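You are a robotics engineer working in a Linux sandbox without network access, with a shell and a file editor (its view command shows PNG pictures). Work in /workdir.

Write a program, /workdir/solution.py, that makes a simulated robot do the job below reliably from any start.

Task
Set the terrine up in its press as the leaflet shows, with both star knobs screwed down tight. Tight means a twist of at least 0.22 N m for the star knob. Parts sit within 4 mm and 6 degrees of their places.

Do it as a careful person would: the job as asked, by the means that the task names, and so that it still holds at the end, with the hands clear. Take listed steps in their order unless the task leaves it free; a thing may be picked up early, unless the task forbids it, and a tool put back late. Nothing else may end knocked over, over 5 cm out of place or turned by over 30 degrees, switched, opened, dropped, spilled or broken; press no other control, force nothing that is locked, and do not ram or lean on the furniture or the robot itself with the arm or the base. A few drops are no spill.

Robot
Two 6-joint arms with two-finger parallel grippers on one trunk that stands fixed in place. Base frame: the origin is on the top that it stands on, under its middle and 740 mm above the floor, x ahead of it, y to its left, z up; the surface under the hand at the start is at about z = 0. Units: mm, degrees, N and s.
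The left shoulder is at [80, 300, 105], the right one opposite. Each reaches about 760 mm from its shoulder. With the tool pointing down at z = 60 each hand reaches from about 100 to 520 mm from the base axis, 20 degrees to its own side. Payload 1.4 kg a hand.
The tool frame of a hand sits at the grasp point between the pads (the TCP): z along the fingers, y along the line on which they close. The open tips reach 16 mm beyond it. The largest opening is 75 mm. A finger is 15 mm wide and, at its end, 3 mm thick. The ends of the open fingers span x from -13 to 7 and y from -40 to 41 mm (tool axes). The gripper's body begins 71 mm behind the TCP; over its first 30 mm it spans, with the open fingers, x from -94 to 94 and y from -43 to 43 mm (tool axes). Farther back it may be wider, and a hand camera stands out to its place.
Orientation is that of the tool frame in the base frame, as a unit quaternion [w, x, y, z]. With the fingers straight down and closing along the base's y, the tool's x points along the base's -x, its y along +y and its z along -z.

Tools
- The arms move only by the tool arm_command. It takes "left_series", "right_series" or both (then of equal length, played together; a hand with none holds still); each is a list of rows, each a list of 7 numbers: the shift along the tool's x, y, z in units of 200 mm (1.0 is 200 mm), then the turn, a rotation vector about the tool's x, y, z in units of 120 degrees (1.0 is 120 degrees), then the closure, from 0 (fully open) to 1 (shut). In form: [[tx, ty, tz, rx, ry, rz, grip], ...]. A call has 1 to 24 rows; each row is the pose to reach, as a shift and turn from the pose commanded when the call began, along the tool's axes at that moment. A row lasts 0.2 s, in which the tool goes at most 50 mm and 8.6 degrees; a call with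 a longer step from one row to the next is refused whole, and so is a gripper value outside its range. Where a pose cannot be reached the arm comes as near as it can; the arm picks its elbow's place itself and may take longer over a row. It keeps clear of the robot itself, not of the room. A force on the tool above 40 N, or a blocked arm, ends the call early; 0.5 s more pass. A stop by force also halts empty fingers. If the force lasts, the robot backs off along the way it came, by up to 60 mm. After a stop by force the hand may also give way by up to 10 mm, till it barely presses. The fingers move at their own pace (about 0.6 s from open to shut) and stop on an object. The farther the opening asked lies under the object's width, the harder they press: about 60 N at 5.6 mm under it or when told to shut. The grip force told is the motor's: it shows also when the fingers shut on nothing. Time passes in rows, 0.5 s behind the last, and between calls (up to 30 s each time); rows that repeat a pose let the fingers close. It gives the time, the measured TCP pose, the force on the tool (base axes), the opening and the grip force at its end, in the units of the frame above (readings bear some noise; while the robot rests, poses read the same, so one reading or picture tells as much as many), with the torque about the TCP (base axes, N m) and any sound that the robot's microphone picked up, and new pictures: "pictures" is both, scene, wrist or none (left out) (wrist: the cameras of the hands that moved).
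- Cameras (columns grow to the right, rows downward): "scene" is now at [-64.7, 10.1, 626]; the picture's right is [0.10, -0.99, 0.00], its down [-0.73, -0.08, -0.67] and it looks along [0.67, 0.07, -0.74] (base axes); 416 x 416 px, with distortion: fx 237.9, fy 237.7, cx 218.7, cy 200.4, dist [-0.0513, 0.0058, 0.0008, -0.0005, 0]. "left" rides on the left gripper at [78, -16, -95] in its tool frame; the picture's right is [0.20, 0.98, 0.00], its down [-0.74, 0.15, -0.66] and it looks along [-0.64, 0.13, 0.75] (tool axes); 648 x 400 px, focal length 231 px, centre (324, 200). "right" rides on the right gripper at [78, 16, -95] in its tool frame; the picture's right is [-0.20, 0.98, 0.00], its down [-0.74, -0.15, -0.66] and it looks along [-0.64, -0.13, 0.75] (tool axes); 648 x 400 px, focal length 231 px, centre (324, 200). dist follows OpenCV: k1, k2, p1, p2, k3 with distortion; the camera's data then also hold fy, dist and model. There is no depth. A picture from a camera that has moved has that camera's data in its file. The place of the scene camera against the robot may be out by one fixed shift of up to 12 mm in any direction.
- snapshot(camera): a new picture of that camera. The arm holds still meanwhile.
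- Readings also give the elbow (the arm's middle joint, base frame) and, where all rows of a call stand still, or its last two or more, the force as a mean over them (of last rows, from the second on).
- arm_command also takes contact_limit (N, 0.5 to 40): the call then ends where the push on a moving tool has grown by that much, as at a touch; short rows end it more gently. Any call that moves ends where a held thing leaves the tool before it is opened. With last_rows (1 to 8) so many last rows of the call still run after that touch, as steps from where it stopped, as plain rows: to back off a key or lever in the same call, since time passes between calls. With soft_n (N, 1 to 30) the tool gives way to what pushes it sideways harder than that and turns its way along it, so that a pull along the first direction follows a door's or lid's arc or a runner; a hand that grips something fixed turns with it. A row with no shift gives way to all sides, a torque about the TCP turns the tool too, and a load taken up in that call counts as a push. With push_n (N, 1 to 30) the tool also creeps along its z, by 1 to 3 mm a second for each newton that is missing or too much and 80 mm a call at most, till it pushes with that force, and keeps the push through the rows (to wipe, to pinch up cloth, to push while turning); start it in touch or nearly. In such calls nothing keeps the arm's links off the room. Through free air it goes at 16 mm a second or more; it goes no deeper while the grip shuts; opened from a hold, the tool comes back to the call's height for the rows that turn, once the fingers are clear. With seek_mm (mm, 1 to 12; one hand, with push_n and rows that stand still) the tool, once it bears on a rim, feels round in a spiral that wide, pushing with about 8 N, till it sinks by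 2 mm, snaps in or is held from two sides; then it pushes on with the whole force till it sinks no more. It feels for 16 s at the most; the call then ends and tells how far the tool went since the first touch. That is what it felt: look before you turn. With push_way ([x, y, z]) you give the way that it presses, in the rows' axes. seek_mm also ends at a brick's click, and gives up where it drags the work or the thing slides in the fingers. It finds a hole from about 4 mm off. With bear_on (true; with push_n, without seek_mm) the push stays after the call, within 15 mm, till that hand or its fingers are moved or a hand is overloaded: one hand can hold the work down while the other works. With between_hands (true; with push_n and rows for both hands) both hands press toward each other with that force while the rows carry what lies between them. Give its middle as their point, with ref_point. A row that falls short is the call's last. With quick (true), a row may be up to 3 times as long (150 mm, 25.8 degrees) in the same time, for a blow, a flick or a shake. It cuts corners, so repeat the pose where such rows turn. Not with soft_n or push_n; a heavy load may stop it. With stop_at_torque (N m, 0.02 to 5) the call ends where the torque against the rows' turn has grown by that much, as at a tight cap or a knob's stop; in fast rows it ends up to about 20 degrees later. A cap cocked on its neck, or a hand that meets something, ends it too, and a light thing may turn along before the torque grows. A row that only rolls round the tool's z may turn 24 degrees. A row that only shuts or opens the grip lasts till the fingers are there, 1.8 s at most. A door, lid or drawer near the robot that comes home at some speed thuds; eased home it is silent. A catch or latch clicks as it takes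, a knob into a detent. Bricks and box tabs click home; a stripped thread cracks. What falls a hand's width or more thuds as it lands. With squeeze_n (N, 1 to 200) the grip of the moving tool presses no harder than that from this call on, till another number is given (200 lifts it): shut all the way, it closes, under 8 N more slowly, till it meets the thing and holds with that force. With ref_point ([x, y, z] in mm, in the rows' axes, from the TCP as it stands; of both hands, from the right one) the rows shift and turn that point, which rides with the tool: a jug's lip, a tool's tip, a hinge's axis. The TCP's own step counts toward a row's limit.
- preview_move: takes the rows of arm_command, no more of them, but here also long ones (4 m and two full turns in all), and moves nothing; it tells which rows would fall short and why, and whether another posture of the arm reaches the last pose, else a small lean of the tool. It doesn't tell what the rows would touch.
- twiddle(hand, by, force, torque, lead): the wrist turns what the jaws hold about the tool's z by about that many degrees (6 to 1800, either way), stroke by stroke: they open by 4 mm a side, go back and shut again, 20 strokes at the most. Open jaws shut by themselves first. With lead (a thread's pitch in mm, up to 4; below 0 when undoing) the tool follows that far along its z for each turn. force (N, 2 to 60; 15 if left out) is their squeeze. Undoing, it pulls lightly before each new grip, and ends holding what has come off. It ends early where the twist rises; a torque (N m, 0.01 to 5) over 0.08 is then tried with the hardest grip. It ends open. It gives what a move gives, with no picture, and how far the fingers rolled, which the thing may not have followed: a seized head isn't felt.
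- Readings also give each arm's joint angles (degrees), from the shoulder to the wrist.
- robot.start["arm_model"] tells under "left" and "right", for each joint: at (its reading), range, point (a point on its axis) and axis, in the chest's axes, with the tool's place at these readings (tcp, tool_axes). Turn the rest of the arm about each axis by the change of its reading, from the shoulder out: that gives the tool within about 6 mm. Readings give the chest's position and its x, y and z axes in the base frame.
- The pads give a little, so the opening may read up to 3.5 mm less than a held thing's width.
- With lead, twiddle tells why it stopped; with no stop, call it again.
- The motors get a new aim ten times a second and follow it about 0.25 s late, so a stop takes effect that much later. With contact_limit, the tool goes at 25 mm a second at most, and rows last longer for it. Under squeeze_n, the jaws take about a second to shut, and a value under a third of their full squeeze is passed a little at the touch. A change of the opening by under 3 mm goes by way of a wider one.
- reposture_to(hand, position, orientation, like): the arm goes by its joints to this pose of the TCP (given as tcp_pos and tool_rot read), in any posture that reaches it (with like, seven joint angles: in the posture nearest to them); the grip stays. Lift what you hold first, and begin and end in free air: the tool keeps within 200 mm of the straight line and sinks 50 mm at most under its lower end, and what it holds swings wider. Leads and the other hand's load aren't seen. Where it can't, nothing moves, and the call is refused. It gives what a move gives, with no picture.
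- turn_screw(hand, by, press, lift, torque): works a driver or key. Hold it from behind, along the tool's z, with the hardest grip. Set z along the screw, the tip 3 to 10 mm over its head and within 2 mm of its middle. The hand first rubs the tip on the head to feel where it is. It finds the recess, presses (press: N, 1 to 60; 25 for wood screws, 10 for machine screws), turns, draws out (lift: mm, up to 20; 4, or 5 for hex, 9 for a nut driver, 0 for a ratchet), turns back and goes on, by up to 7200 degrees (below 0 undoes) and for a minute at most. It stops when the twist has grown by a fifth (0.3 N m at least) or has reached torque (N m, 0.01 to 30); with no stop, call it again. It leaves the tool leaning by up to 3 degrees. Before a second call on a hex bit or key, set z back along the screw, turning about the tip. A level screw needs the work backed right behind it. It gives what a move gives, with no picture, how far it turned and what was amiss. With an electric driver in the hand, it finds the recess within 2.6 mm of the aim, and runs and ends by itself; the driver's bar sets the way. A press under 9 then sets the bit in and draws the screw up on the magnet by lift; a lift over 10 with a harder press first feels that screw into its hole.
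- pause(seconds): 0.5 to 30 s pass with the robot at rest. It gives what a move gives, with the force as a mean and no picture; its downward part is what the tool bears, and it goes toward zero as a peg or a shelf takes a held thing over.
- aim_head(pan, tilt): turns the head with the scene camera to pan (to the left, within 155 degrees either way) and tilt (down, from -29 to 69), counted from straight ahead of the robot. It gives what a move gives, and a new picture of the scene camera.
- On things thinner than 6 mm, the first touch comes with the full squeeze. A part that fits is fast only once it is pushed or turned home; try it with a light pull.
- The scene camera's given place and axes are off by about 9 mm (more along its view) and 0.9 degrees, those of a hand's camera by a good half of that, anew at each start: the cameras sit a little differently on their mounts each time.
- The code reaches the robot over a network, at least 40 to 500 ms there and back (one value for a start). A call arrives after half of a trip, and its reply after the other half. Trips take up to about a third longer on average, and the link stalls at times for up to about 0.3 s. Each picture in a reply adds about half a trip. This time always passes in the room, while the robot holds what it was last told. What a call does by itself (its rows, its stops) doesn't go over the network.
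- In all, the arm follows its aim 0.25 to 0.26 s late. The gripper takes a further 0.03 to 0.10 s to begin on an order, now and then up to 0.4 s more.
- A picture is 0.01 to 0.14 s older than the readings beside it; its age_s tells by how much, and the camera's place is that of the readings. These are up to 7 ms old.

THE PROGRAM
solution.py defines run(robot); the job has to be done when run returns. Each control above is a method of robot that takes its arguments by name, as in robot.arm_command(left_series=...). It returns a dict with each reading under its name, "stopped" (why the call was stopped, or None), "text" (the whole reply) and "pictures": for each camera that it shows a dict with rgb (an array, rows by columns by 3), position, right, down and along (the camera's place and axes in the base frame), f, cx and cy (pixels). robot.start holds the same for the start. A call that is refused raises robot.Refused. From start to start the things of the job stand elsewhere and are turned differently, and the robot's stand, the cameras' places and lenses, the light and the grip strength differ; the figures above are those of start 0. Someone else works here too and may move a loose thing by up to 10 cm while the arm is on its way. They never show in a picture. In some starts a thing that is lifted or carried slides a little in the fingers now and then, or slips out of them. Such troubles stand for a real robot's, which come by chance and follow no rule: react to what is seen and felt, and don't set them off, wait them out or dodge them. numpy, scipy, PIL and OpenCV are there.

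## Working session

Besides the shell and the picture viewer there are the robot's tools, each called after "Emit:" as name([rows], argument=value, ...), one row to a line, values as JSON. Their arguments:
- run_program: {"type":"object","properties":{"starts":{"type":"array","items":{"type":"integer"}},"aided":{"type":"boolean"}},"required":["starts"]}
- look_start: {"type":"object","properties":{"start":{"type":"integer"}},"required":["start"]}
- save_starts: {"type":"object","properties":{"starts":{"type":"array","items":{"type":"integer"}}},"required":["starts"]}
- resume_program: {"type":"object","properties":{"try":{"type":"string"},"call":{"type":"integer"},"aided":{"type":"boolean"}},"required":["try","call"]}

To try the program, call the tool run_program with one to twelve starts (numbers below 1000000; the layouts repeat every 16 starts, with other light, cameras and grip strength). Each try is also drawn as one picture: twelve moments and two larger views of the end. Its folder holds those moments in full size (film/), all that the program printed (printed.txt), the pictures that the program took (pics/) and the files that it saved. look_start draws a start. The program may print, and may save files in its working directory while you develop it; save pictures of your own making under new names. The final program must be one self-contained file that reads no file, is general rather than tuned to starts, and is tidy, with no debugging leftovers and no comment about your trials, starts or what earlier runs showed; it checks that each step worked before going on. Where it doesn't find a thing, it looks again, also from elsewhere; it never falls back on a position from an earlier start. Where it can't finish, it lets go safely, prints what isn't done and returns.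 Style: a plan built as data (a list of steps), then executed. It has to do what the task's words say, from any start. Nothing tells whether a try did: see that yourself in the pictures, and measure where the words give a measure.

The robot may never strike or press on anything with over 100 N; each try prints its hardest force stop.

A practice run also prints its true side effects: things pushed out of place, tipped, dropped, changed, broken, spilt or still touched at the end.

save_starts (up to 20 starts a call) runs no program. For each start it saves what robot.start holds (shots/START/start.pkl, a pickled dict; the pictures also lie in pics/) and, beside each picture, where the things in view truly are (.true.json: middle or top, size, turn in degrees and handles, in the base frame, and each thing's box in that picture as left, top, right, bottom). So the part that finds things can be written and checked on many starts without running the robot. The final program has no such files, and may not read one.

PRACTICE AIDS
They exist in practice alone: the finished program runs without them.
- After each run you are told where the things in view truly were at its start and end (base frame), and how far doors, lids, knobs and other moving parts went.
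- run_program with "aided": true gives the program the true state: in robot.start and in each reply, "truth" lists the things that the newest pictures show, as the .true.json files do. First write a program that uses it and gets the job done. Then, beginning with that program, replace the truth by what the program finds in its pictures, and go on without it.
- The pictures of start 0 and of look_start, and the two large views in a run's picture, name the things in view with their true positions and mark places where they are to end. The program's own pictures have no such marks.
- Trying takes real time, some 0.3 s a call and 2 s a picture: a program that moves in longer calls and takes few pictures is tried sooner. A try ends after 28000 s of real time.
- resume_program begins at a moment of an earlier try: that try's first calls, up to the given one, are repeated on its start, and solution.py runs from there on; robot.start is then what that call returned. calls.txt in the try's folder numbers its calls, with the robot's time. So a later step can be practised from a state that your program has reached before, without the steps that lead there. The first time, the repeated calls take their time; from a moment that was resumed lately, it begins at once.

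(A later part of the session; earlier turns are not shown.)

```bash
cd /workdir; cat src/i_job.py
```

```text
# ---------------------------------------------------------------- the job

# A step: what is done with which part; the part beneath it and how much of its play in that one may be used;
# its place on the press; and how far above that place it begins to slide in.
Step = namedtuple("Step", "action kind base play x height entry")
PLAN = [
    Step("place", "tray", "press", 0, 0, 11, 8),
    Step("place", "mould", "tray", 1, 0, 15, 16),
    Step("place", "plate", "mould", (0.8, 0.2), 0, 60, 15),
    Step("place", "block", "plate", 1.2, -RING_X, 70, 7.5),
    Step("place", "block", "plate", 1.2, RING_X, 70, 7.5),
    Step("place", "bar", "press", 0, 0, 110, 24),
    Step("fasten", "knob", "press", 0, -STUD_X, 130, 4),
    Step("fasten", "knob", "press", 0, STUD_X, 130, 4),
]
TRIES = 10
HEAD_VIEWS, MORE_HEAD_VIEWS = ((0, 52), (32, 52), (-32, 52)), ((0, 69), (60, 55), (-60, 55))
HAND_VIEWS = ((520, 80), (500, 380), (230, 120))  # the points that the left hand looks at, and mirrored the right
# How a part may come to lie otherwise in the fingers: it slides, it swings, or it was gripped far from its middle.
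SLIDE, SWING, OFF_MIDDLE = np.array([(3, 0.3, 5, 1.5, 6, 1), (6, 0.3, 6, 1.5, 18, 1), (40, 0.3, 2, 1, 2, 0.5)])
PITCH, TIGHT_HEIGHT = 1.25, 122.0
PULLS = ((6, 0.8), (9, 4))  # how far the hand aims above a knob that should have bitten, and how far it may rise
STROKES = 34  # so many are enough to run a knob down
STIFF_TORQUE = 0.19  # N m that the wrist reads when a knob begins to bear on the bar
TIGHT_TORQUE = 0.38  # N m beyond the free-running reading; 0.22 are asked for
LIGHT_SQUEEZE = 10  # N, so that the fingers slip on a knob before they can drag the press round


class Descent:
    """Lowers what an arm holds.  goal(entered) tells the latest idea of the pose to aim at, outside or in."""

    def __init__(self, planner, arm, goal, entry):
        self.arm, self.thing, self.goal, self.entry = arm, arm.load, goal, entry
        self.aside, self.tried, self.entered = np.eye(4), np.eye(4), False
        hold = inv(self.thing.pose)
        cost, ways = planner.giving(arm, self.thing, goal(False), entry, [arm.grasp.grip], hold[None], 3)
        if not np.isfinite(cost[0]):
            raise Trouble(f"the {self.thing.kind} cannot be set down as it is held")
        self.way = ways[0]
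        self.errors = RANDOM.normal(size=(400, 3)) * (1.6, 1.6, 0.7 * (self.thing.part.turns == 2))
        self.odds = np.ones(len(self.errors))

    def tool(self, height, motion=np.eye(4)):
        return shift(z=height) @ self.goal(self.entered) @ self.aside @ motion @ self.way @ inv(self.thing.pose)

    def offset(self):
        return inv(self.goal(self.entered)) @ self.thing.place() @ inv(self.way)

    def height(self):
        return self.offset()[2, 3]

    def beside(self):
        return norm(self.offset()[:2, 3]) > 7

    def wiggle(self, height):
        phase = np.radians(np.arange(1, 25) * 30)
        size = 4.5 * abs(np.sin(phase / 4)) ** 0.5
        sway = size * np.sin(1.5 * phase) * 30 / max(self.thing.shape.half[0], 75)
        self.arm.trace(self.tool(height, shift(size * np.cos(phase), size * np.sin(phase)) @ turn(Z, sway)), 20)

    def step_aside(self):
        """Aims at where the opening likeliest is, now that it has not been found where it was tried."""
        def fits(first, second):
            x, y, yaw = np.moveaxis(abs(first - second), -1, 0)
            return np.maximum(x, y + np.radians(yaw) * self.thing.shape.half[0]) < 1.4

        self.odds[fits(self.errors, np.r_[self.tried[:2, 3], yaw_of(self.tried)])] *= 0.1
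        x, y, yaw = self.errors[(fits(self.errors[:, None], self.errors) @ self.odds).argmax()]
        self.aside, self.entered = shift(x, y) @ turn(Z, yaw), False

    def sinks(self):
        """Tries to slide the part home, and tells whether it went."""
        arm, inside, home = self.arm, self.entry - 3.5, min(self.entry / 2, 4)
        arm.glide(self.tool(max(self.entry - 7, 0)), 3)
        self.tried = self.offset()
        if self.height() > inside:
            self.wiggle(self.entry - 5)
        if self.height() > inside + 1 or self.beside():
            return False
        self.entered = True
        arm.glide(self.tool(2), 3)
        arm.push = 1.5
        arm.glide(self.tool(-1), 3)
        if self.height() > home:
            self.wiggle(-1)
        return self.height() < home and not self.beside()

    def bites(self):
        """Tries to start a knob on its thread, and tells whether it then withstands a light pull."""
        arm = self.arm
        arm.glide(self.tool(2), 3)
        self.tried, arm.push = self.offset(), 2
        self.wiggle(0)
        arm.trace(self.tool(-1, turn(Z, np.linspace(0, -FIRST_STROKE, 16)[1:])), 30)
        low, arm.push = self.height(), None
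        for pull, give in PULLS:
            arm.glide(self.tool(low + pull, turn(Z, -FIRST_STROKE)), 3)
            if self.height() < low + give:
                return True
        return False


class Job:
    def __init__(self, robot):
        self.belief = Belief()
        self.head = Head(robot, self.belief)
        self.arms = [Arm(robot, self.belief, name) for name in SIDES]
        self.things = [Thing(self.belief, kind) for kind in ["press"] + [step.kind for step in PLAN]]
        self.press, self.room = self.things[0], Room(self.things)
        self.planner, self.finder = Planner(self.room, self.arms), Finder(self.belief, self.room)
        self.calibrated, self.done = set(), {}

    # ---- looking

    def first(self, kind):
        return next(thing for thing in self.things if thing.kind == kind)

    def unused(self, kind):
        """The parts of a kind that no step is done with; one that has got onto the press goes before the others."""
        parts = [thing for thing in self.things
                 if thing.kind == kind and thing.known and thing not in self.done.values()]
        return [thing for thing in parts if thing.place()[2, 3] > 30] or parts

    def look(self, arm, *things, least=LEAST_SUPPORT, slides=(SLIDE, SWING)):
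        """Takes a picture and measures the things in it.  Tells of each whether it is there, or None."""
        picture, seen = arm.snap(), []
        for thing in things:
            others = [other for other in self.finder.others(thing)
                      if norm(other.place()[:2, 3] - thing.place()[:2, 3]) < 330]
            if thing.held:
                drifts = slides
                self.belief.doubt(thing, SLIDE / 8)
            elif thing.carrier or thing is self.press:
                drifts = [ON_TABLE * (2 if thing.carrier else 4)]
            else:
                drifts = [ON_TABLE * 8] + [LEANING] * bool(self.finder.doubts(thing, thing.place()))
            seen.append(self.belief.observe(arm, picture, thing, others, drifts, least))
        return seen

    def lose(self, thing, why="is not where it was thought to be"):
        """Gives up an idea of where a thing is, so that it is looked for again."""
        self.finder.refuted.append((thing.kind, thing.place()))
        thing.forget()
        raise Trouble(f"the {thing.kind} {why}")

    def head_views(self, aims):
        pictures = [self.head.snap(pan, tilt) for pan, tilt in aims]
        for picture, arm in product(pictures, self.arms):
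            for hull in arm.hulls():
                picture.cover(put(inv(self.head.camera(picture)), hull), 1)
        return [(self.head, picture) for picture in pictures]

    def further_views(self):
        """Yields views from ever other places: the head's first, then the hands'."""
        yield self.head_views(MORE_HEAD_VIEWS)
        if self.press.known and not any(arm.load for arm in self.arms):
            for arm in self.arms:
                self.call(arm)
                for centre in [self.press.place()[:3, 3] + (0, 0, 60)] + [(x, y * arm.side, 0) for x, y in HAND_VIEWS]:
                    for q in self.planner.viewpoints(arm, centre, 2):
                        self.room.travel(arm, q)
                        yield [(arm, arm.snap())]

    def survey(self, step):
        """Finds the things afresh.  The part of the step may also have got onto the press."""
        for arm in self.arms:
            self.park(arm)
        finder, overview, further = self.finder, self.head_views(HEAD_VIEWS), self.further_views()
        finder.hunches.clear()
        if self.press.known:
            finder.suspect(step.kind, self.seat(step), step.entry, self.press)
        finder.find_leaflets(overview)
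        finder.review(overview)
        finder.scan(overview, SURE)
        finder.map_clutter(overview)
        views = list(overview)
        while finder.missing and (more := next(further, None)):
            finder.scan(more, SURE)
            views += more
        finder.scan(views, LIKELY)
        finder.map_clutter(overview)
        if not self.press.known:
            raise Trouble("the press is not to be seen")

    def inspect(self, thing):
        """Measures a part on the press afresh, from two sides."""
        arm, seen = self.call_any(), []
        self.belief.doubt(thing, ON_TABLE + ASKEW / 2)
        for q in self.planner.viewpoints(arm, thing.place()[:3, 3], 2):
            self.room.travel(arm, q)
            seen += self.look(arm, self.press, thing)[1:]
        if True not in seen:
            self.lose(thing)

    def study(self, arm, thing, pictures):
        """Measures a thing in pictures from different postures.  Returns its supports and the belief then."""
        supports = []
        for picture in pictures:
            self.belief.observe(arm, picture, thing, self.finder.others(thing))
            supports.append(thing.support)
            arm.wobble(0)
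        return np.array(supports), self.belief.backup()

    def examine(self, knob):
        """Finds out, from three sides, how a loose knob lies; in doubt, it stands upright on the table."""
        def learn(tilt, yaw, error):
            self.belief.restore(naive)
            self.belief.assume(knob, shift(x, y) @ turn(Z, yaw) @ knob.shape.lying(tilt), error, spin=24)
            supports, belief = self.study(arm, knob, pictures)
            return supports.sum() - 0.015 * error[Z] - 0.06 * (tilt > 0), supports, belief

        x, y, z = knob.middle[:3, 3]
        arm, pictures = max(self.arms, key=lambda arm: arm.side * y - 200 * arm.parked), []
        self.call(arm)
        for q in self.planner.viewpoints(arm, (x, y, z), 3):
            self.room.travel(arm, q)
            pictures.append(arm.snap())
        naive = self.belief.backup()
        _, supports, best = max((learn(*rest) for rest in KNOB_RESTS), key=lambda outcome: outcome[0])
        if not (supports > knob.part.match).any():
            self.belief.restore(naive)
            self.lose(knob)
        self.belief.restore(best)

    def calibrate(self, arm):
        """Learns the camera's mount from the fingers, and the joints' errors from views of the press.

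        A misfit in the first picture would mislead all later ones, so each picture is tried as the first.
        """
        def learn(order):
            self.belief.restore(naive)
            return self.study(arm, self.press, order)

        pictures = []
        arm.unlearn()
        self.belief.doubt(self.press, ON_TABLE)
        for q in self.planner.viewpoints(arm, self.press.place()[:3, 3] + (0, 0, 30), 7):
            self.room.travel(arm, q)
            if not pictures:
                arm.see_fingers()
                naive = self.belief.backup()
            pictures.append(arm.snap())
            supports, best = max((learn(pictures[i:] + pictures[:i]) for i in range(len(pictures))),
                                 key=lambda outcome: outcome[0].sum())
            self.belief.restore(best)
            if (supports > 0.47).sum() >= 4:
                self.calibrated.add(arm)
                return
        self.lose(self.press)

    # ---- moving

    def fold(self, arm):
        """Draws an arm in, about where it points, but not so far inward that it would meet the head's pole."""
        self.room.travel(arm, np.r_[np.clip(arm.q[0], -120, 60), READY[1:]])

    def park(self, arm):
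        """Takes an arm out of the way; with a load it only swings outward."""
        if arm.load:
            self.room.travel(arm, np.r_[-50, READY[1:]])
        elif not arm.parked:
            self.fold(arm)
            arm.follow([PARKED], 44)

    def call(self, arm):
        """Makes room for an arm and brings it out; the first time, its errors are measured."""
        for other in self.arms:
            if other is not arm:
                self.park(other)
        if arm.parked:
            arm.follow([READY], 44)
        elif arm.adrift:
            self.fold(arm)
        if arm.adrift:
            arm.take_aim()
        if arm not in self.calibrated:
            self.calibrate(arm)

    def call_any(self):
        """Calls the arm that is out already, or else the one nearer to the press."""
        arm = min(self.arms, key=lambda arm: (arm.parked, -arm.side * self.press.place()[1, 3]))
        self.call(arm)
        return arm

    def withdraw(self, arm, far):
        """Draws a hand back, or lifts its load, in a way that is within its reach."""
        ways = [backed(arm.place(), far), arm.place() @ shift(z=-far)] * (not arm.load)
        for goal in ways + [shift(z=far) @ arm.place(), shift(z=far / 2) @ arm.place()]:
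            if leeway(arm.posture(goal)) > -2:
                return arm.glide(goal, 6 if arm.load else 8)

    def approach(self, thing, choice, far):
        """Brings the open fingers round a thing, measuring it on the way."""
        arm, before = choice.arm, thing.place()
        self.call(arm)
        arm.grasp, arm.opening = choice, choice.grip.opening
        self.room.travel(arm, arm.posture(backed(thing.place() @ choice.reach, far)))
        # A part that lies otherwise than is thought may still show many of its edges.
        wary = self.finder.doubts(thing, before) < 2 and not thing.carrier
        for distance in (32, 8):
            least = (thing.part.match if distance > 8 else thing.support - 0.22) if wary else 0
            if self.look(arm, thing, least=max(least, LEAST_SUPPORT)) != [True]:
                self.lose(thing)
            moved = untwist(inv(before) @ thing.place())
            if distance > 8 and (norm(moved[:3]) > 14 or norm(moved[3:]) > 10):
                raise Trouble(f"the {thing.kind} lies otherwise than was thought")
            arm.glide(backed(thing.place() @ choice.reach, distance))
        arm.settle(thing.place() @ choice.reach, 1.2, 3)

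    def take(self, thing, choice):
        """Grips a thing and lifts it."""
        arm = choice.arm
        self.approach(thing, choice, 65)
        off = untwist(inv(arm.place()) @ thing.place() @ choice.reach)
        arm.grip(0)
        if not arm.holds():
            arm.grip(choice.grip.opening)
            self.lose(thing)
        meant = twist(off * (1, 0, 1, 0, 1, 0)) @ inv(choice.hold)
        self.belief.assume(thing, meant, (1.2, 0.4, 1.2, 0.8, 1.2, 0.6), arm)
        arm.load = thing
        self.withdraw(arm, 25)
        self.check_load(arm, slides=(SLIDE, SWING, OFF_MIDDLE))
        if thing.support < NO_SUPPORT:
            raise Trouble(f"the {thing.kind} is not held as was meant")
        arm.check_slide()

    def check_load(self, arm, *marks, **options):
        """Measures the load in the fingers, and the marks beneath it."""
        if not arm.holds():
            arm.drop()
            raise Trouble("the part has slipped out of the fingers")
        return self.look(arm, *marks, arm.load, **options)[:-1]

    def release(self, arm, carrier):
        """Lets go of the load where it stands and draws back."""
        thing = arm.load
        arm.relax()
        self.belief.hand_over(thing, carrier, (0.8, 0.8, 1.5, 1, 1, 1))
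        arm.load = None
        arm.grip(min(arm.width + 15, WIDEST))
        self.withdraw(arm, 40)

    def set_down(self, arm, spot):
        """Puts the load on the table."""
        thing, descent = arm.load, Descent(self.planner, arm, lambda _: shift(z=arm.overhang()) @ spot, 0)
        self.room.travel(arm, arm.posture(descent.tool(16)))
        self.check_load(arm)
        arm.glide(descent.tool(4), 4)
        arm.push = 1
        arm.glide(descent.tool(-1.5), 3)
        self.release(arm, None)
        self.belief.assume(thing, upright(thing.middle, 0), ON_TABLE * 2)
        if tilt_of(spot) < 30:
            self.look(arm, thing)

    def stand_up(self, knob):
        """Makes sure that a knob stands on its hub.  If it has fallen over, it is rolled back a part at a time."""
        for _ in range(5):
            self.examine(knob)
            if tilt_of(knob.place()) < 30:
                return
            choice = self.planner.rolling(knob)
            if choice.arm:
                self.take(knob, choice)
                self.put_loads_down()
        raise Trouble("the knob has fallen over and cannot be stood up")

    def sweep(self, bar, side):
        """Draws the shut fingers outward from one side of the tray.

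        A bar that has fallen there, or onto its edge, is hard to see and cannot be gripped; this lays it flat and free.
        """
        def tool(y, z):
            return self.press.place() @ side @ shift(0, y, z) @ way

        arm, way, far = self.planner.raking(self.press.place() @ side, [bar] * bool(bar.middle[2, 3] < 30))
        if arm:
            self.call(arm)
            arm.grip(0, LIGHT_SQUEEZE)
            self.room.travel(arm, arm.posture(tool(RAKE_START, RAKE_TOP + 10)))
            self.look(arm, self.press)
            arm.settle(tool(RAKE_START, RAKE_TOP), 1.5, 3)
            for z in range(RAKE_TOP - 4, 13, -4):
                arm.glide(tool(RAKE_START, z), 4)
                if (arm.place() @ inv(way))[2, 3] > z + 4:
                    break
            for y, z in ((60, z), (70, 5), (far, 5), (far - 6, RAKE_TOP + 10)):
                arm.glide(tool(y, z), 5)
            arm.grip(WIDEST / 2)

    def seat(self, step, entered=False):
        """Where a step's part is aimed at: as near its place on the press as lets it enter the part beneath.

        Once it has entered, the walls guide it, and it is aimed at the very place.
        """
        base = inv(self.press.place()) @ self.first(step.base).place()
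        yaw = (yaw_of(base) + 90) % 180 - 90
        off = base[:2, 3] + (0, step.x * np.radians(yaw))
        x, y = (0, 0) if entered else np.sign(off) * np.maximum(abs(off) - step.play, 0)
        return self.press.place() @ shift(step.x + x, y, step.height) @ turn(Z, yaw)

    def fetch(self, step):
        """Takes a part for a step; if no one grasp will do, it is first moved to where one does."""
        goal = self.seat(step)
        for hop in range(3):
            loose = self.unused(step.kind)
            if not loose:
                raise Trouble(f"no {step.kind} is to be seen")
            choice, thing = min(((self.planner.choose(thing, goal, step.entry), thing) for thing in loose),
                                key=lambda pair: pair[0].cost)
            cost, spot = self.planner.relay(thing, goal, step.entry) if choice.cost > 45 else (np.inf, None)
            if cost < choice.cost - 10 * hop:
                choice = self.planner.choose(thing, spot, 0)
            else:
                spot = None
            if choice.arm:
                self.take(thing, choice)
                if spot is None:
                    return choice.arm
                self.set_down(choice.arm, spot)
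            elif tilt_of(thing.place()) > 80:  # a block that lies may as well be stood on its other end
                self.belief.assume(thing, thing.place() @ shift(z=thing.shape.height) @ turn(X, 180), FLAT)
        self.lose(thing, "cannot be brought to its place from where it seems to be")

    def insert(self, arm, step, test):
        """Carries the load to its place and tries it there, each time a little aside, till it passes the test."""
        marks = dict.fromkeys([self.press, self.first(step.base)])
        descent = Descent(self.planner, arm, lambda entered: self.seat(step, entered), step.entry)
        self.room.travel(arm, arm.posture(descent.tool(step.entry + 14)))
        seen = self.check_load(arm, *marks)
        for attempt in range(5):
            arm.check_slide()
            arm.settle(descent.tool(step.entry + 7), 1.5, 2)
            seen += self.check_load(arm, *marks)
            if True not in seen and False in seen:
                self.lose(self.press)
            arm.settle(descent.tool(step.entry + 4), 0.7, 5)
            if test(descent):
                return
            arm.push = None
            arm.glide(shift(z=step.entry + 7 - descent.height()) @ arm.place(), 4)
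            descent.step_aside()
        raise Trouble(f"the {step.kind} does not go in")

    def sits_well(self, thing, step):
        offset = shift(-step.x, 0, -step.height) @ thing.pose
        yaw = (yaw_of(offset) + 90) % 180 - 90 if thing.part.turns == 2 else 0
        down = offset[2, 3] < max(4, step.entry / 3)
        return down and norm(offset[:2, 3]) < 3.5 and np.hypot(yaw, tilt_of(offset)) < 5

    def in_place(self, step):
        """The step's part if, after some trouble, it proves to sit in its place all the same."""
        for thing in self.unused(step.kind):
            if thing.carrier is self.press:
                self.inspect(thing)
                if self.sits_well(thing, step):
                    return thing
        return None

    # ---- the actions of the plan, which return their part

    def place(self, step):
        """Sets a part in its place and checks in a picture that it sits there."""
        thing = self.in_place(step)
        if not thing:
            arm = self.fetch(step)
            thing = arm.load
            self.insert(arm, step, Descent.sinks)
            self.release(arm, self.press)
            seen = self.look(arm, *dict.fromkeys([self.press, self.first(step.base)]), thing)[-1]
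            if not (seen and self.sits_well(thing, step)):
                raise Trouble(f"the {step.kind} is not seen to sit well")
        self.belief.constrain(thing, upright(thing.pose, step.height), (9, 9, 0.4, 0.3, 0.3, 9))
        self.press.riders.append(thing)
        return thing

    def fasten(self, step):
        """Starts a knob on its stud and screws it tight."""
        knob = self.in_place(step)
        if not knob:
            for loose in self.unused(step.kind):
                if step.kind in self.finder.troubled and loose.middle[2, 3] < 45:
                    self.stand_up(loose)
            arm = self.fetch(step)
            knob = arm.load
            self.insert(arm, step, Descent.bites)
            self.release(arm, self.press)
            self.belief.assume(knob, shift(step.x, 0, step.height) @ turn(Z, yaw_of(knob.pose)),
                               (0.4, 0.4, 1, 0.5, 0.5, 4), self.press)
            self.look(arm, self.press, knob)
        if not self.tighten(knob):
            self.belief.assume(knob, self.seat(step) @ turn(Z, yaw_of(knob.pose)), ON_TABLE + ASKEW)
            raise Trouble("the knob has not taken to its thread")
        return knob

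    def tighten(self, knob):
        """Spins a knob down in a light grip and, when it stops, turns it on in a firm one.  Tells if it is tight."""
        choice = self.planner.turning(knob)
        if not choice.arm:
            raise Trouble("the knob is out of reach")
        arm, free = choice.arm, []
        self.approach(knob, choice._replace(grip=choice.grip._replace(opening=56)), 40)

        def swing(start, end, opening, **options):
            arm.opening = opening
            angles = np.linspace(start, end, 2 + int(abs(end - start) / 7))[1:]
            arm.trace(knob.place() @ turn(Z, -angles) @ choice.reach, 40, **options)
            return arm.reply[arm.name + "_wrist_torque"][Z]

        for stroke in range(STROKES + 6):
            arm.push = 1.5 if stroke < 4 else None
            torque = swing(0, STROKE, 0, squeeze_n=LIGHT_SQUEEZE)
            arm.push = None
            if not arm.holds():
                self.lose(knob)
            knob.pose[2, 3] = max(knob.pose[2, 3] - PITCH * STROKE / 360, TIGHT_HEIGHT)
            idle = np.clip(np.median(free), 0.04, 0.15) if free else 0.1
            free.append(torque)
            if torque > STIFF_TORQUE or stroke >= STROKES:
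                swing(STROKE, STROKE / 2, 56)
                arm.grip(0)
                for angle in np.arange(STROKE / 2, STROKE, 1.2):
                    if swing(angle, angle + 1.2, 0) > idle + TIGHT_TORQUE:
                        arm.relax()
                        arm.grip(56)
                        self.withdraw(arm, 40)
                        return True
            swing(STROKE, 0, 56)
        return False

    # ---- going through the plan

    def free_hands(self):
        """After trouble, gets the hands and their loads clear of the work."""
        for arm in self.arms:
            arm.push, arm.adrift = None, True
            if not arm.load and arm.opening < WIDEST:
                arm.grip(min(max(arm.width + 15 * (arm.opening == 0), arm.opening), WIDEST))
            if not arm.parked and self.room.gaps(arm, arm.q, arm.width, arm.load) < 22:
                self.withdraw(arm, 30)
            if arm.load:
                self.check_load(arm)

    def put_loads_down(self):
        for arm in self.arms:
            if arm.load:
                self.set_down(arm, self.planner.resting_place(arm))

    def carry_out(self, step):
        """Does a step, trying again after trouble, and tells whether it is done."""
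        bar, losses = self.first("bar"), 0
        for attempt in range(TRIES):
            self.planner.whim = 2.0 * attempt
            try:
                if attempt:
                    self.free_hands()
                if attempt % 3 == 2:
                    self.calibrated.clear()
                if self.finder.missing:
                    self.survey(step)
                if any(arm.load for arm in self.arms):
                    self.put_loads_down()
                    self.survey(step)
                if not self.calibrated:
                    self.call_any()
                if step.kind == "bar" and losses >= 2:
                    losses = -1
                    for side in turns(2):
                        self.sweep(bar, side)
                    self.survey(step)
                self.done[step] = getattr(self, step.action)(step)
                return True
            except MISHAPS as trouble:
                print(f"To {step.action} the {step.kind}: {trouble}.")
                self.finder.troubled.add(step.kind)
                losses += not bar.known
        return False

    def stand_down(self):
        """Leaves the hands empty and clear.  A load for which there is no room is lowered till it touches."""
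        for attempt in range(6):
            with suppress(*MISHAPS):
                for arm in self.arms:
                    if arm.load and attempt > 2:
                        arm.lower_load()
                if attempt or len(self.done) < len(PLAN):
                    self.free_hands()
                    self.put_loads_down()
                for arm in self.arms:
                    self.park(arm)
                return
        print("The hands could not be parked.")

    def run(self):
        for arm in self.arms:
            with suppress(Trouble):
                arm.follow([np.r_[arm.q[0], READY[1:]], PARKED], 44)
        for step in PLAN:
            if not self.carry_out(step):
                break
        self.stand_down()
        left = [f"{step.action} the {step.kind}" for step in PLAN if step not in self.done]
        print("Not done: " + ", ".join(left) + "." if left else "The terrine is in its press and both knobs are tight.")


def run(robot):
    Job(robot).run()
```

```bash
cd /workdir; cat src/z_dev.py; cat dev/e31.py; cat dev/bt.py
```

```text
import pickle, time, traceback, sys
np.set_printoptions(precision=1, suppress=True, linewidth=250)
LOG, CALLS, NOW = [], [0], {}
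NAMES = {'terrine press': 'press', 'drip tray': 'tray', 'terrine mould': 'mould', 'pressing plate': 'plate', 'bridge bar': 'bar', 'pusher block': 'block', 'star knob': 'knob'}
OUT = open('say.txt', 'w')
_print = print
def say(*a): _print('[%d]' % CALLS[0], *[round(float(x), 2) if isinstance(x, float) else x for x in a], file=OUT, flush=True)
def print(*a):
    say('PRINT', *a)
    if not a[0].startswith(('To ', 'real')): _print('[%d]' % CALLS[0], a[0][:60])
class Spy:
    def __init__(s, r): s.r = r; s.start = r.start; s.Refused = r.Refused; s.truth = r.start.get('truth')
    def __getattr__(s, n):
        def f(**k):
            if CALLS[0] > 900: raise SystemExit('too long')
            o = getattr(s.r, n)(**k); CALLS[0] += 1
            if o.get('pictures'): s.truth = o.get('truth')
            odd = [l for l in o['text'].split('\n') if l and not l.startswith(('left_', 'right_', 'chest', 'head', 'time', 'left joints allow', 'right joints allow'))]
            if o.get('stopped') or (odd and n == 'arm_command'): say('   REPLY:', o.get('stopped'), odd)
            return o
        return f
def wrap(cls, name, after):
    old = getattr(cls, name)
    def new(s, *a, **k):
        t0 = time.process_time(); r = old(s, *a, **k); after(s, r, time.process_time() - t0, *a, **k); return r
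    setattr(cls, name, new)
_cmd = Arm.command
def cmd(s, aims, **k):
    q0, a0 = s.q, s.aim
    try: _cmd(s, aims, **k)
    finally:
        who = [f.name for f in traceback.extract_stack(limit=7)[:-1] if f.name not in ('new', 'follow', 'trace')][-3:]
        f, tq, d = s.reply[s.name + '_wrist_force'], s.reply[s.name + '_wrist_torque'], NOW.get('descent')
        LOG.append(dict(kind='move', n=CALLS[0], h=s.name, who=who, q0=q0, a0=a0, aims=np.array(aims), q=s.q, sag=s.bend, load=s.load and (s.load.kind, s.load.pose), w=s.width, f=f, tq=tq, err=s.errors.copy()))
        if d and s is d.arm and s.load is d.thing and 'travel' not in who: say('      mv', '.'.join(who), untwist(d.offset()), 'F', f, 'w', s.width)
        elif 'tighten' in who: say('      mv', '.'.join(who), s.place()[:3, 3], 'yaw %.1f' % yaw_of(s.place() @ turn(Z, 90)), 'F', f, 'T', tq, 'w', s.width, s.reply[s.name + '_gripper_force'])
Arm.command = cmd
wrap(Descent, '__init__', lambda s, *a: NOW.update(descent=s))
wrap(Descent, 'step_aside', lambda s, *a: say('   ASIDE', untwist(s.aside)))
wrap(Job, 'sits_well', lambda s, r, t, th, step: say('   SEAT', th.kind, r, th.pose[:3, 3], 'yaw %.1f tilt %.1f' % (yaw_of(th.pose), tilt_of(th.pose))))
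def chosen(s, c, t, th, *a): say('CHOOSE', th.kind, c.cost, c.arm and (c.arm.name, c.grip[:4], untwist(inv(DOWN) @ c.reach)[3:]), '%.1fs' % t)
wrap(Planner, 'choose', chosen); wrap(Planner, 'turning', chosen); wrap(Planner, 'rolling', chosen)
wrap(Planner, 'resting_place', lambda s, r, t, arm: say('REST', r[:3, 3], 'tilt', tilt_of(r), 'tool', tilt_of(r @ inv(arm.load.pose) @ DOWN)))
_examine = Job.examine
def examine(s, knob):
    global say
    old, said = say, []; n = len(LOG); say = lambda *a: said.append(a) if a[0] == '   obs' and a[2] == 'knob' else old(*a)
    try: _examine(s, knob)
    finally:
        say = old; LOG[n:] = [e for e in LOG[n:] if e['kind'] != 'obs' or e['thing'] != 'knob']; sup = [float(a[4][1:5]) if a[4] else 0 for a in said]
        T = [t for t in s.head.robot.truth or [] if 'knob' in t['name']]; c = knob.middle[:3, 3]; t = min(T, key=lambda t: norm(c - t['centre']), default=None)
        say('EXAMINE', c, 'tilt %.0f' % tilt_of(knob.place()), 'true', t and (t['centre'], t['tilt']), np.reshape(sup, (len(KNOB_RESTS), -1)).mean(1).round(2).tolist() if sup and len(sup) % len(KNOB_RESTS) == 0 else '')
Job.examine = examine
wrap(Planner, 'relay', lambda s, r, t, *a: say('RELAY', r[0], r[1] is not None and (r[1][:2, 3], round(yaw_of(r[1]))), '%.1fs' % t))
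FITS = []
wrap(Sighting, 'fit', lambda s, f, t: FITS.append((s, f)))
_obs = Belief.observe
def obs(s, eye, picture, thing, others=(), *a, **k):
    t0 = time.process_time(); FITS.clear(); r = _obs(s, eye, picture, thing, others, *a, **k); S, f = FITS[0]
    tr = [t for t in (eye.robot.truth or []) if NAMES.get(t['name']) == thing.kind]; p = thing.place(); c = put(p, np.array([[0, 0, getattr(thing.shape, 'height', 0) / 2]]))[0]
    t = min(tr, key=lambda t: norm(c - t['centre']), default=None)
    say('   obs', getattr(eye, 'name', 'head'), thing.kind + '*' * thing.held, {True: 'OK', False: 'FAIL', None: 'none'}[r], f and ('s%.2f l%d' % (f.support, f.length)), f and f.offset, *[('alone' if thing.riders and S_.shape is thing.shape else 'wide') + ' s%.2f' % g.support + (' %s' % g.offset if g.support > f.support + 0.1 or thing.riders and S_.shape is thing.shape else '') for S_, g in FITS[1:] if g],
        'at', c, *(['err', c - t['centre'], 'yaw %.1f' % ((yaw_of(p) - t['yaw'] + 180 / getattr(thing.part, 'turns', 2)) % (360 / getattr(thing.part, 'turns', 2)) - 180 / getattr(thing.part, 'turns', 2)), 'tilt', t['tilt']] if t else []))
    if thing.kind != 'fingers': LOG.append(dict(kind='obs', n=CALLS[0], h=getattr(eye, 'name', 'head'), thing=thing.kind, held=thing.held, data=picture.data, wood=eye.wood, covered=np.packbits(picture.covered), seen=S.seen, spread=S.spread, others=[(o.kind, S.seen @ inv(p) @ o.place()) for o in others], riders=[(o.kind, o.pose) for o in thing.riders], fit=f and tuple(f), ok=bool(r), truth=eye.robot.truth, w=getattr(eye, 'width', 0), place=p, err=eye.errors.copy(), camera=eye.camera(picture)))
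    return r
Belief.observe = obs
wrap(Head, 'snap', lambda s, p, t, *a: LOG.append(dict(kind='scene', n=CALLS[0], data=p.data, wood=s.wood, truth=s.robot.truth, q=[arm.q for arm in NOW['job'].arms], aim=a)))
_adopt = Finder.adopt
def adopt(s, thing, finds, least):
    finds = sorted(finds, key=lambda f: -f.merit); r = _adopt(s, thing, finds, least)
    say('ADOPT', thing.kind, least, r and (thing.place()[:3, 3], round(yaw_of(thing.place())), round(tilt_of(thing.place()))), *['%.2f%s' % (f.merit, f.pose[:3, 3].round().astype(int)) for f in finds[:5]])
    return r
Finder.adopt = adopt
wrap(Arm, 'snap', lambda s, p, t: LOG.append(dict(kind='wrist', n=CALLS[0], h=s.name, data=p.data, wood=s.wood, covered=np.packbits(p.covered), camera=s.camera(p))))
def run(robot):
    t0 = time.time()
    try:
        NOW['job'] = job = Job(Spy(robot)); job.run()
    finally:
        print('real %.0f cpu %.0f' % (time.time() - t0, time.process_time())); pickle.dump(LOG, open('log.pkl', 'wb'))
from ed import sub
sub('g_planner.py',('''Grasps = namedtuple(''','''RAKE_START, RAKE_TOP = 48.5, 46  # where the finger tips come down, beside the tray, to sweep a side of the press
Grasps = namedtuple('''),
('''    def free_spots(self, thing):''','''    def raking(self, side, skip):
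        """The best arm to sweep one side of the press with, the tool's pose at its tips, and the stroke's length."""
        ways = np.array([shift(x) @ turn(X, -lean) @ turn(Z, yaw) @ turn(Y, tilt) @ DOWN @ shift(-2, 0, -16)
                         for x, lean, yaw, tilt in product((0, -25, 25), (15, 22, 30), (0, 180), range(-20, 21, 10))])
        options = []
        for arm, far in product(self.arms, (80, 100, 125)):
            path = side @ shift(0, (RAKE_START, RAKE_START, 70, far), (RAKE_TOP, 14, 5, 5))
            costs = self.room.rate(arm, path @ ways[:, None], 0, skip, np.zeros(4)) - far / 4 + 3 * arm.parked
            options.append((costs.min(), arm, ways[costs.argmin()], far))
        cost, arm, way, far = min(options, key=lambda option: option[0])
        return arm if np.isfinite(cost) else None, way, far

    def free_spots(self, thing):'''))
sub('i_job.py',('''    def seat(self, step, entered=False):''','''    def sweep(self, bar, side):
        """Draws the shut fingers outward from one side of the tray.

        A bar that has fallen there, or onto its edge, is hard to see and cannot be gripped; this lays it flat and free.
        """
        def tool(y, z):
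            return self.press.place() @ side @ shift(0, y, z) @ way

        arm, way, far = self.planner.raking(self.press.place() @ side, [bar] * bool(bar.middle[2, 3] < 30))
        if arm:
            self.call(arm)
            arm.grip(0, LIGHT_SQUEEZE)
            self.room.travel(arm, arm.posture(tool(RAKE_START, RAKE_TOP + 10)))
            self.look(arm, self.press)
            arm.settle(tool(RAKE_START, RAKE_TOP), 1.5, 3)
            for z in range(RAKE_TOP - 4, 13, -4):
                arm.glide(tool(RAKE_START, z), 4)
                if (arm.place() @ inv(way))[2, 3] > z + 4:
                    break
            for y, z in ((60, z), (70, 5), (far, 5), (far - 6, RAKE_TOP + 10)):
                arm.glide(tool(y, z), 5)
            arm.grip(WIDEST / 2)

    def seat(self, step, entered=False):'''),
('''        """Does a step, trying again after trouble, and tells whether it is done."""
''','''        """Does a step, trying again after trouble, and tells whether it is done."""
        bar, losses = self.first("bar"), 0
'''),
('''                    self.call_any()
                self.done''','''                    self.call_any()
                if step.kind == "bar" and losses >= 2:
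                    losses = -1
                    for side in turns(2):
                        self.sweep(bar, side)
                    self.survey(step)
                self.done'''),
('''                self.finder.troubled.add(step.kind)
''','''                self.finder.troubled.add(step.kind)
                losses += not bar.known
'''))
import glob,re,numpy as np
for f in sorted(glob.glob('/workdir/runs/*/say.txt')):
    if int(f.split('/')[3][:3])<17: continue
    L=open(f).read().split('\n')
    i=0;rows=[]
    B=[(n,l) for n,l in enumerate(L) if ' mv ' in l and 'bites' in l]
    grp=[]
    for n,l in B:
        if grp and n==grp[-1][-1][0]+1: grp[-1].append((n,l))
        else: grp.append([(n,l)])
    for g in grp:
        V=[[np.array(x.replace(',',' ').split(),float) for x in re.findall(r'\[([^\]]*)\]',l)[1:]] for n,l in g]
        nxt=L[g[-1][0]+1]
        print(f.split('/')[3][:3],f.split('/')[3][9:],' '.join('%5.1f'%v[0][2] for v in V),'| rise %.1f'%(V[-1][0][2]-V[-2][0][2]),'xy',V[-2][0][:2],V[-1][0][:2],'Fz %.1f %.1f'%(V[-2][1][2],V[-1][1][2]),'OK' if 'relax' in nxt else 'again')
```

```bash
cd /workdir; cat src/y_stress3.txt | head -80; cat src/e_arm.py
```

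```text
# ---- stress: each knob is dropped once in passing; sometimes the tray or the plate is dropped over the press
def toss(s, arm, step, rng):
    thing = arm.load
    for k in range(6000):
        here = thing.place(); a = rng.uniform(0, 6.28); way = np.array([np.cos(a), np.sin(a)])
        if step.kind == 'knob':
            pose = shift(*(here[:2, 3] + rng.normal(size=2) * (40 + k / 30)), rng.uniform(60, 150)) @ turn(Z, yaw_of(here) + rng.normal() * 20) @ turn(X, rng.normal() * 5) @ turn(Y, rng.normal() * 5); far = 75
            free = 170 < pose[0, 3] < 480 and abs(pose[1, 3]) < 380 and s.room.clearance(arm, np.array([[*(pose[:2, 3] + way * 30), 15]]), np.zeros(1), [thing], table=False) > 44
        else:
            pose = s.seat(step) @ shift(rng.normal() * 25, rng.normal() * 12, rng.uniform(110, 160) - step.height) @ turn(Z, 180 * rng.integers(2) + rng.normal() * 8) @ turn(Y, rng.normal() * 5); far = 15; free = True
        path = shift(*(way[:, None] * np.linspace(-far, far, 7))) @ pose
        q = arm.solve(path @ inv(thing.pose))
        if free and leeway(q).min() > 3 and s.room.gaps(arm, q, WIDEST, thing).min() > (20 if far > 20 else 8): break
    else: return say('STRESS none')
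    s.room.travel(arm, q[0])
    rows = untwist(inv(forward(arm.side, arm.aim)) @ forward(arm.side, q[1:] + arm.aim - q[0])) / np.repeat([200, 120], 3)
    rows = np.c_[rows, [1, 1, 0.2, 0.2, 0.2, 0.2]].tolist(); say('STRESS drop', step.kind, pose[:3, 3], 'tilt', tilt_of(pose))
    r = arm.robot.arm_command(**{arm.name + '_series': rows + rows[-1:]}); arm.read(r)
    arm.aim = arm.q if r['stopped'] else q[-1] + arm.aim - q[0]; arm.opening = arm.opened = 60; arm.drop()
    raise Trouble('stress drop')
_insert = Job.insert
def insert(s, arm, step, test):
    if not hasattr(s, 'rng'):
        s.rng = np.random.default_rng(int(s.arms[0].q.sum() * 1e4) % 99991); s.todo = set(PLAN[6:]) | set([PLAN[0:1], PLAN[2:3], [], []][s.rng.integers(4)])
    if step in s.todo: s.todo.remove(step); toss(s, arm, step, s.rng)
    return _insert(s, arm, step, test)
Job.insert = insert


# ---------------------------------------------------------------- the robot

WIDEST = 75.0
# An arm's errors: the joints' zero points, their passing wobble, the camera's mount and the arm's foot.
ZEROS, WOBBLE, MOUNT, FOOT = slice(0, 6), slice(6, 12), slice(12, 18), slice(18, 24)
WOBBLE_SIZE = np.array([0.15, 0.13, 0.16, 0.22, 0.16, 0.16])
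ARM_ERROR_SIZE = np.r_[1, 1, 1.2, 2.4, 2.2, 2.2, WOBBLE_SIZE, 5, 5, 6, 0.45, 0.45, 0.45, 3, 3, 2, 0.3, 0.3, 0.01]
HEAD_ERROR_SIZE = np.array([6, 6, 9, 0.7, 0.7, 0.7])


class Head:
    """The scene camera."""

    def __init__(self, robot, belief):
        self.robot, self.errors = robot, np.zeros(6)
        self.slot = belief.enlist(self, HEAD_ERROR_SIZE)
        self.wood = wood_colour(robot.start["pictures"]["scene"])

    def correct(self, change):
        self.errors += change

    def camera(self, picture, change=NO_CHANGE):
        return picture.pose @ twist(self.errors + change[..., self.slot])

    def snap(self, pan, tilt):
        return Picture(self.robot.aim_head(pan=pan, tilt=tilt)["pictures"]["scene"], self.wood)


class Arm:
    """One arm: where it truly is, and moves that make up for its joints' friction and sag."""

    def __init__(self, robot, belief, name):
        self.robot, self.belief, self.name, self.side = robot, belief, name, SIDES[name]
        self.slot = belief.enlist(self, ARM_ERROR_SIZE)
        self.unlearn()
        self.wood = wood_colour(robot.start["pictures"][name])
        self.load, self.grasp, self.push, self.opening, self.q = None, None, None, WIDEST, None
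        self.read(robot.start)
        self.aim, self.bend, self.opened, self.adrift = self.q, np.zeros(6), WIDEST, False
        self.fingers, self.mounts, self.barred = Thing(belief, "fingers"), [], []
        self.note_mount(robot.start["pictures"][name])

    @property
    def parked(self):
        return abs(self.q - PARKED).max() < 5

    def correct(self, change):
        self.errors += change

    def unlearn(self):
        self.errors = np.r_[np.zeros(21), 0.4 * self.side, -0.6, 0]
        self.belief.fade(self.slot, 0, ARM_ERROR_SIZE)

    def wobble(self, keep):
        """The joints' passing errors change; this share of them stays."""
        self.errors[WOBBLE] *= keep
        self.belief.fade(self.slot[WOBBLE], keep, WOBBLE_SIZE)

    def foot(self, errors):
        return shoulder(self.side) @ twist(errors[..., FOOT]) @ inv(shoulder(self.side))

    def links(self, q, change=NO_CHANGE):
        errors = self.errors + change[..., self.slot]
        foot = self.foot(errors)
        return [foot @ link for link in links(self.side, q + errors[..., ZEROS] + errors[..., WOBBLE])]

    def tool(self, q):
        """The true pose of the tool when the joints read q."""
        return self.links(q)[2]

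    def place(self, change=NO_CHANGE):
        return self.links(self.q, change)[2]

    def solve(self, tool):
        """What the joints read when the tool truly has this pose."""
        return backward(self.side, inv(self.foot(self.errors)) @ tool) - self.errors[ZEROS] - self.errors[WOBBLE]

    def posture(self, tool):
        """Like solve, but the tool leans outward, about its load, where the wrist's limit asks for that."""
        q = self.solve(tool)
        for _ in range(3):
            excess = np.clip(q[..., 3] - HIGHEST[3] + 1, 0, 20)
            pivot = frame(np.eye(3), (tool @ self.load.pose if self.load else tool)[..., :3, 3])
            pivot = pivot @ turn(Z, -self.side * q[..., 0])
            tool = pivot @ turn(Y, -excess / 1.35) @ inv(pivot) @ tool
            q = self.solve(tool)
        return q

    def note_mount(self, data):
        """Works out where on the tool the pictures' data put the camera."""
        self.mounts.append(put(inv(forward(self.side, self.q)), np.array([data["position"]]))[0])
        self.mount = frame(lens(self.side)[:3, :3], np.median(self.mounts, 0))

    def lens(self, change=NO_CHANGE):
        return self.mount @ twist((self.errors + change[..., self.slot])[..., MOUNT])

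    def camera(self, picture, change=NO_CHANGE):
        return self.links(picture.joints, change)[2] @ self.lens(change)

    def balls(self, q, opening, load=None):
        """The centres and radii of balls round the arm, hand and load."""
        forearm, wrist, tool = self.links(q)
        groups = [(tool, hand_balls(self.side, opening)), (wrist, WRIST_BALLS), (forearm, FOREARM_BALLS)]
        if load:
            groups.append((tool @ load.pose, load.shape.balls() - (0, 0, 0, FINE)))
        return (np.concatenate([put(pose, balls[:, :3]) for pose, balls in groups], -2),
                np.concatenate([balls[:, 3] for _, balls in groups]))

    def hulls(self):
        """Sets of points whose hulls hold the arm."""
        forearm, wrist, tool = self.links(self.q)
        joints = [shift(z=-70) @ shoulder(self.side), shoulder(self.side), forearm, wrist @ shift(z=74),
                  tool @ shift(-20, 0, -110), tool @ shift(-10, 0, -20)]
        balls = [joint[:3, 3] + radius * BALL for joint, radius in zip(joints, (55, 55, 60, 75, 115, 50))]
        return [np.vstack(pair) for pair in zip(balls, balls[1:])]

    def sag(self, q):
        """How far each joint is bent by the load's weight or, with the load set down, by the push."""
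        burden = -self.push if self.push is not None else self.load.part.weight if self.load else 0
        middle = self.load.pose @ shift(z=self.load.shape.height / 2) if self.load else np.eye(4)
        heights = (forward(self.side, q + np.vstack([np.eye(6), np.zeros(6)]) * 0.01) @ middle)[:, 2, 3]
        return burden * (heights[:6] - heights[6]) / np.radians(10) / STIFFNESS

    def read(self, reply):
        joints = np.array(reply[self.name + "_joint angles"])[[0, 1, 3, 4, 5, 6]]
        told = Rotation.from_quat(np.roll(reply[self.name + "_tool_rot"], -1))
        rotation = Rotation.concatenate([told, Rotation.from_matrix(forward(self.side, joints)[:3, :3])]).mean()
        q = backward(self.side, frame(rotation.as_matrix(), reply[self.name + "_tcp_pos"]))
        if self.q is not None:
            way = abs(q - self.q).max()
            self.wobble(np.exp(-way / 25 - min(way, 0.5) / 4))
        self.q, self.width, self.reply = q, reply[self.name + "_gripper_width"], reply

    def command(self, aims, **options):
        """Plays the joint angles as rows; a new opening of the fingers comes first."""
        if self.opening != self.opened:
            aims, self.opened = [self.aim, *aims], self.opening
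        for first in range(0, len(aims), 24):
            some = np.array(aims[first:first + 24])
            rows = untwist(inv(forward(self.side, self.aim)) @ forward(self.side, some)) / np.repeat([200, 120], 3)
            rows = np.c_[rows.round(7), np.full(len(rows), 1 - self.opening / WIDEST)].tolist()
            try:
                reply = self.robot.arm_command(**{self.name + "_series": rows}, **options)
            except self.robot.Refused as refusal:
                raise Trouble(f"the {self.name} arm refused a move: {refusal}") from None
            self.read(reply)
            self.aim = some[-1]
            if reply["stopped"] or "out of reach" in reply["text"]:
                self.aim, self.bend = self.q, np.zeros(6)
                if not reply["stopped"]:
                    self.barred.append(self.q)
                elif "left the tool" in reply["stopped"]:
                    self.drop()
                raise Trouble(f"the {self.name} arm stopped: {reply['stopped'] or 'out of reach'}")

    def take_aim(self):
        """A stop leaves open what the robot is aiming at; a move to a given pose settles that.  For free air only."""
        tool = forward(self.side, self.aim)
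        with suppress(self.robot.Refused):
            self.read(self.robot.reposture_to(
                hand=self.name, position=tool[:3, 3].tolist(), like=np.insert(self.aim, 2, 0).tolist(),
                orientation=np.roll(Rotation.from_matrix(tool[:3, :3]).as_quat(), 1).tolist()))
        self.adrift = False

    def follow(self, path, pace, steady=False, **options):
        """Goes through joint angles, at most pace mm a row, with each joint's aim ahead by its deadband.

        With steady, what the joints lag beyond their deadband now is made up for as well.
        """
        gap = self.aim - self.q - self.bend
        lead = np.clip(gap, -deadband(self.q), deadband(self.q))
        bias, q, aims = (gap - lead) * steady, self.q, [self.aim]
        for goal in path:
            lead, self.bend = np.clip(lead + 5 * (goal - q), -deadband(goal), deadband(goal)), self.sag(goal)
            aim = np.clip(goal + lead + bias + self.bend, LOWEST - (1, 1, 5, 1, 1, 0), HIGHEST + (1, 1, 1, 1, 1, 0))
            poses = forward(self.side, np.linspace(aims[-1], aim, 9))
            steps = 8 * untwist(inv(poses[:-1]) @ poses[1:])
            count = max(norm(steps[:, :3], axis=1).max() / pace, abs(aim - aims[-1]).max() / 12,
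                        norm(steps[:, 3:], axis=1).max() / min(8, 2 + pace / 4))
            aims += list(np.linspace(aims[-1], aim, int(count) + 2)[1:])
            q = goal
        easing = [aims[-1] + (aims[-2] - aims[-1]) * rest for rest in (0.45, 0.15, 0.03, 0)]
        self.command(aims[1:-1] + easing, **options)

    def trace(self, tools, pace, steady=False, **options):
        """Goes through true poses."""
        path = self.posture(tools)
        if leeway(path).min() < -3:
            raise Trouble(f"the {self.name} arm cannot reach that far")
        self.follow(path, pace, steady, **options)

    def glide(self, goal, pace=10, steady=False):
        """Goes straight to a true pose."""
        way = untwist(inv(self.place()) @ goal)
        count = 1 + int(max(norm(way[:3]) / pace, norm(way[3:]) / 5))
        self.trace(self.place() @ twist(np.outer(np.arange(1, count + 1) / count, way)), pace * 2, steady)

    def settle(self, goal, within, tries):
        """Goes to a true pose in free air and closes in on it."""
        goal = self.tool(self.posture(goal))
        for attempt in range(tries):
            miss = self.place()[:3, 3] - goal[:3, 3]
            if norm(miss * (1, 1, 0.35)) < within and norm(untwist(inv(goal) @ self.place())[3:]) < 0.7 * within:
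                return
            self.glide(goal, steady=attempt > 0)

    def grip(self, opening, squeeze=200):
        self.opening = opening
        self.command([self.aim] * 2, squeeze_n=squeeze)

    def holds(self):
        """Whether the fingers are as far apart as the grasp makes them."""
        return max(self.grasp.grip.width - 5, 1) < self.width < self.grasp.grip.width + 4

    def check_slide(self):
        slide = self.grasp.hold @ self.load.pose
        if norm(slide[:3, 3]) > 16 or tilt_of(slide) > 13:
            raise Trouble(f"the {self.load.kind} has slid in the fingers")

    def overhang(self):
        """How far the finger tips seem to stand out below the load."""
        return max(0, -put(inv(self.load.pose), FINGER_TIP)[:, 2].min())

    def drop(self):
        """Notes that the load is gone."""
        if self.load:
            self.load.forget()
        self.load = None

    def lower_load(self):
        """Goes straight down till the load rests on something, so that it can be let go."""
        with suppress(Trouble):
            self.trace(shift(z=-np.arange(3, self.place()[2, 3] + 3, 3)) @ self.place(), 5, contact_limit=12)
        self.drop()

    def relax(self):
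        """Stops pushing or pulling on whatever the hand touches."""
        self.push, self.bend = None, np.zeros(6)
        self.command(np.linspace(self.aim, self.q, 4)[1:])

    def snap(self):
        picture = Picture(self.robot.snapshot(camera=self.name)["pictures"][self.name], self.wood)
        self.note_mount(picture.data)
        self.q = picture.joints = backward(self.side, picture.pose @ inv(self.mount))
        back = inv(self.lens())
        for finger, corners in product(ENDS, FINGER_HULLS):
            picture.cover(put(back, (corners + (0, self.width / 2, 0)) * (1, finger, 1)), 3)
        picture.cover(put(back, PALM_HULL), 3)
        return picture

    def see_fingers(self):
        """Learns how the camera sits on the hand from a picture of the empty fingers."""
        picture, self.fingers.shape = self.snap(), Fingers(self.side, self.width)
        picture.covered[:] = 0
        self.belief.assume(self.fingers, np.eye(4), (0.2, 0.1, 0.2, 0.1, 0.1, 0.1), self)
        self.belief.observe(self, picture, self.fingers)
```

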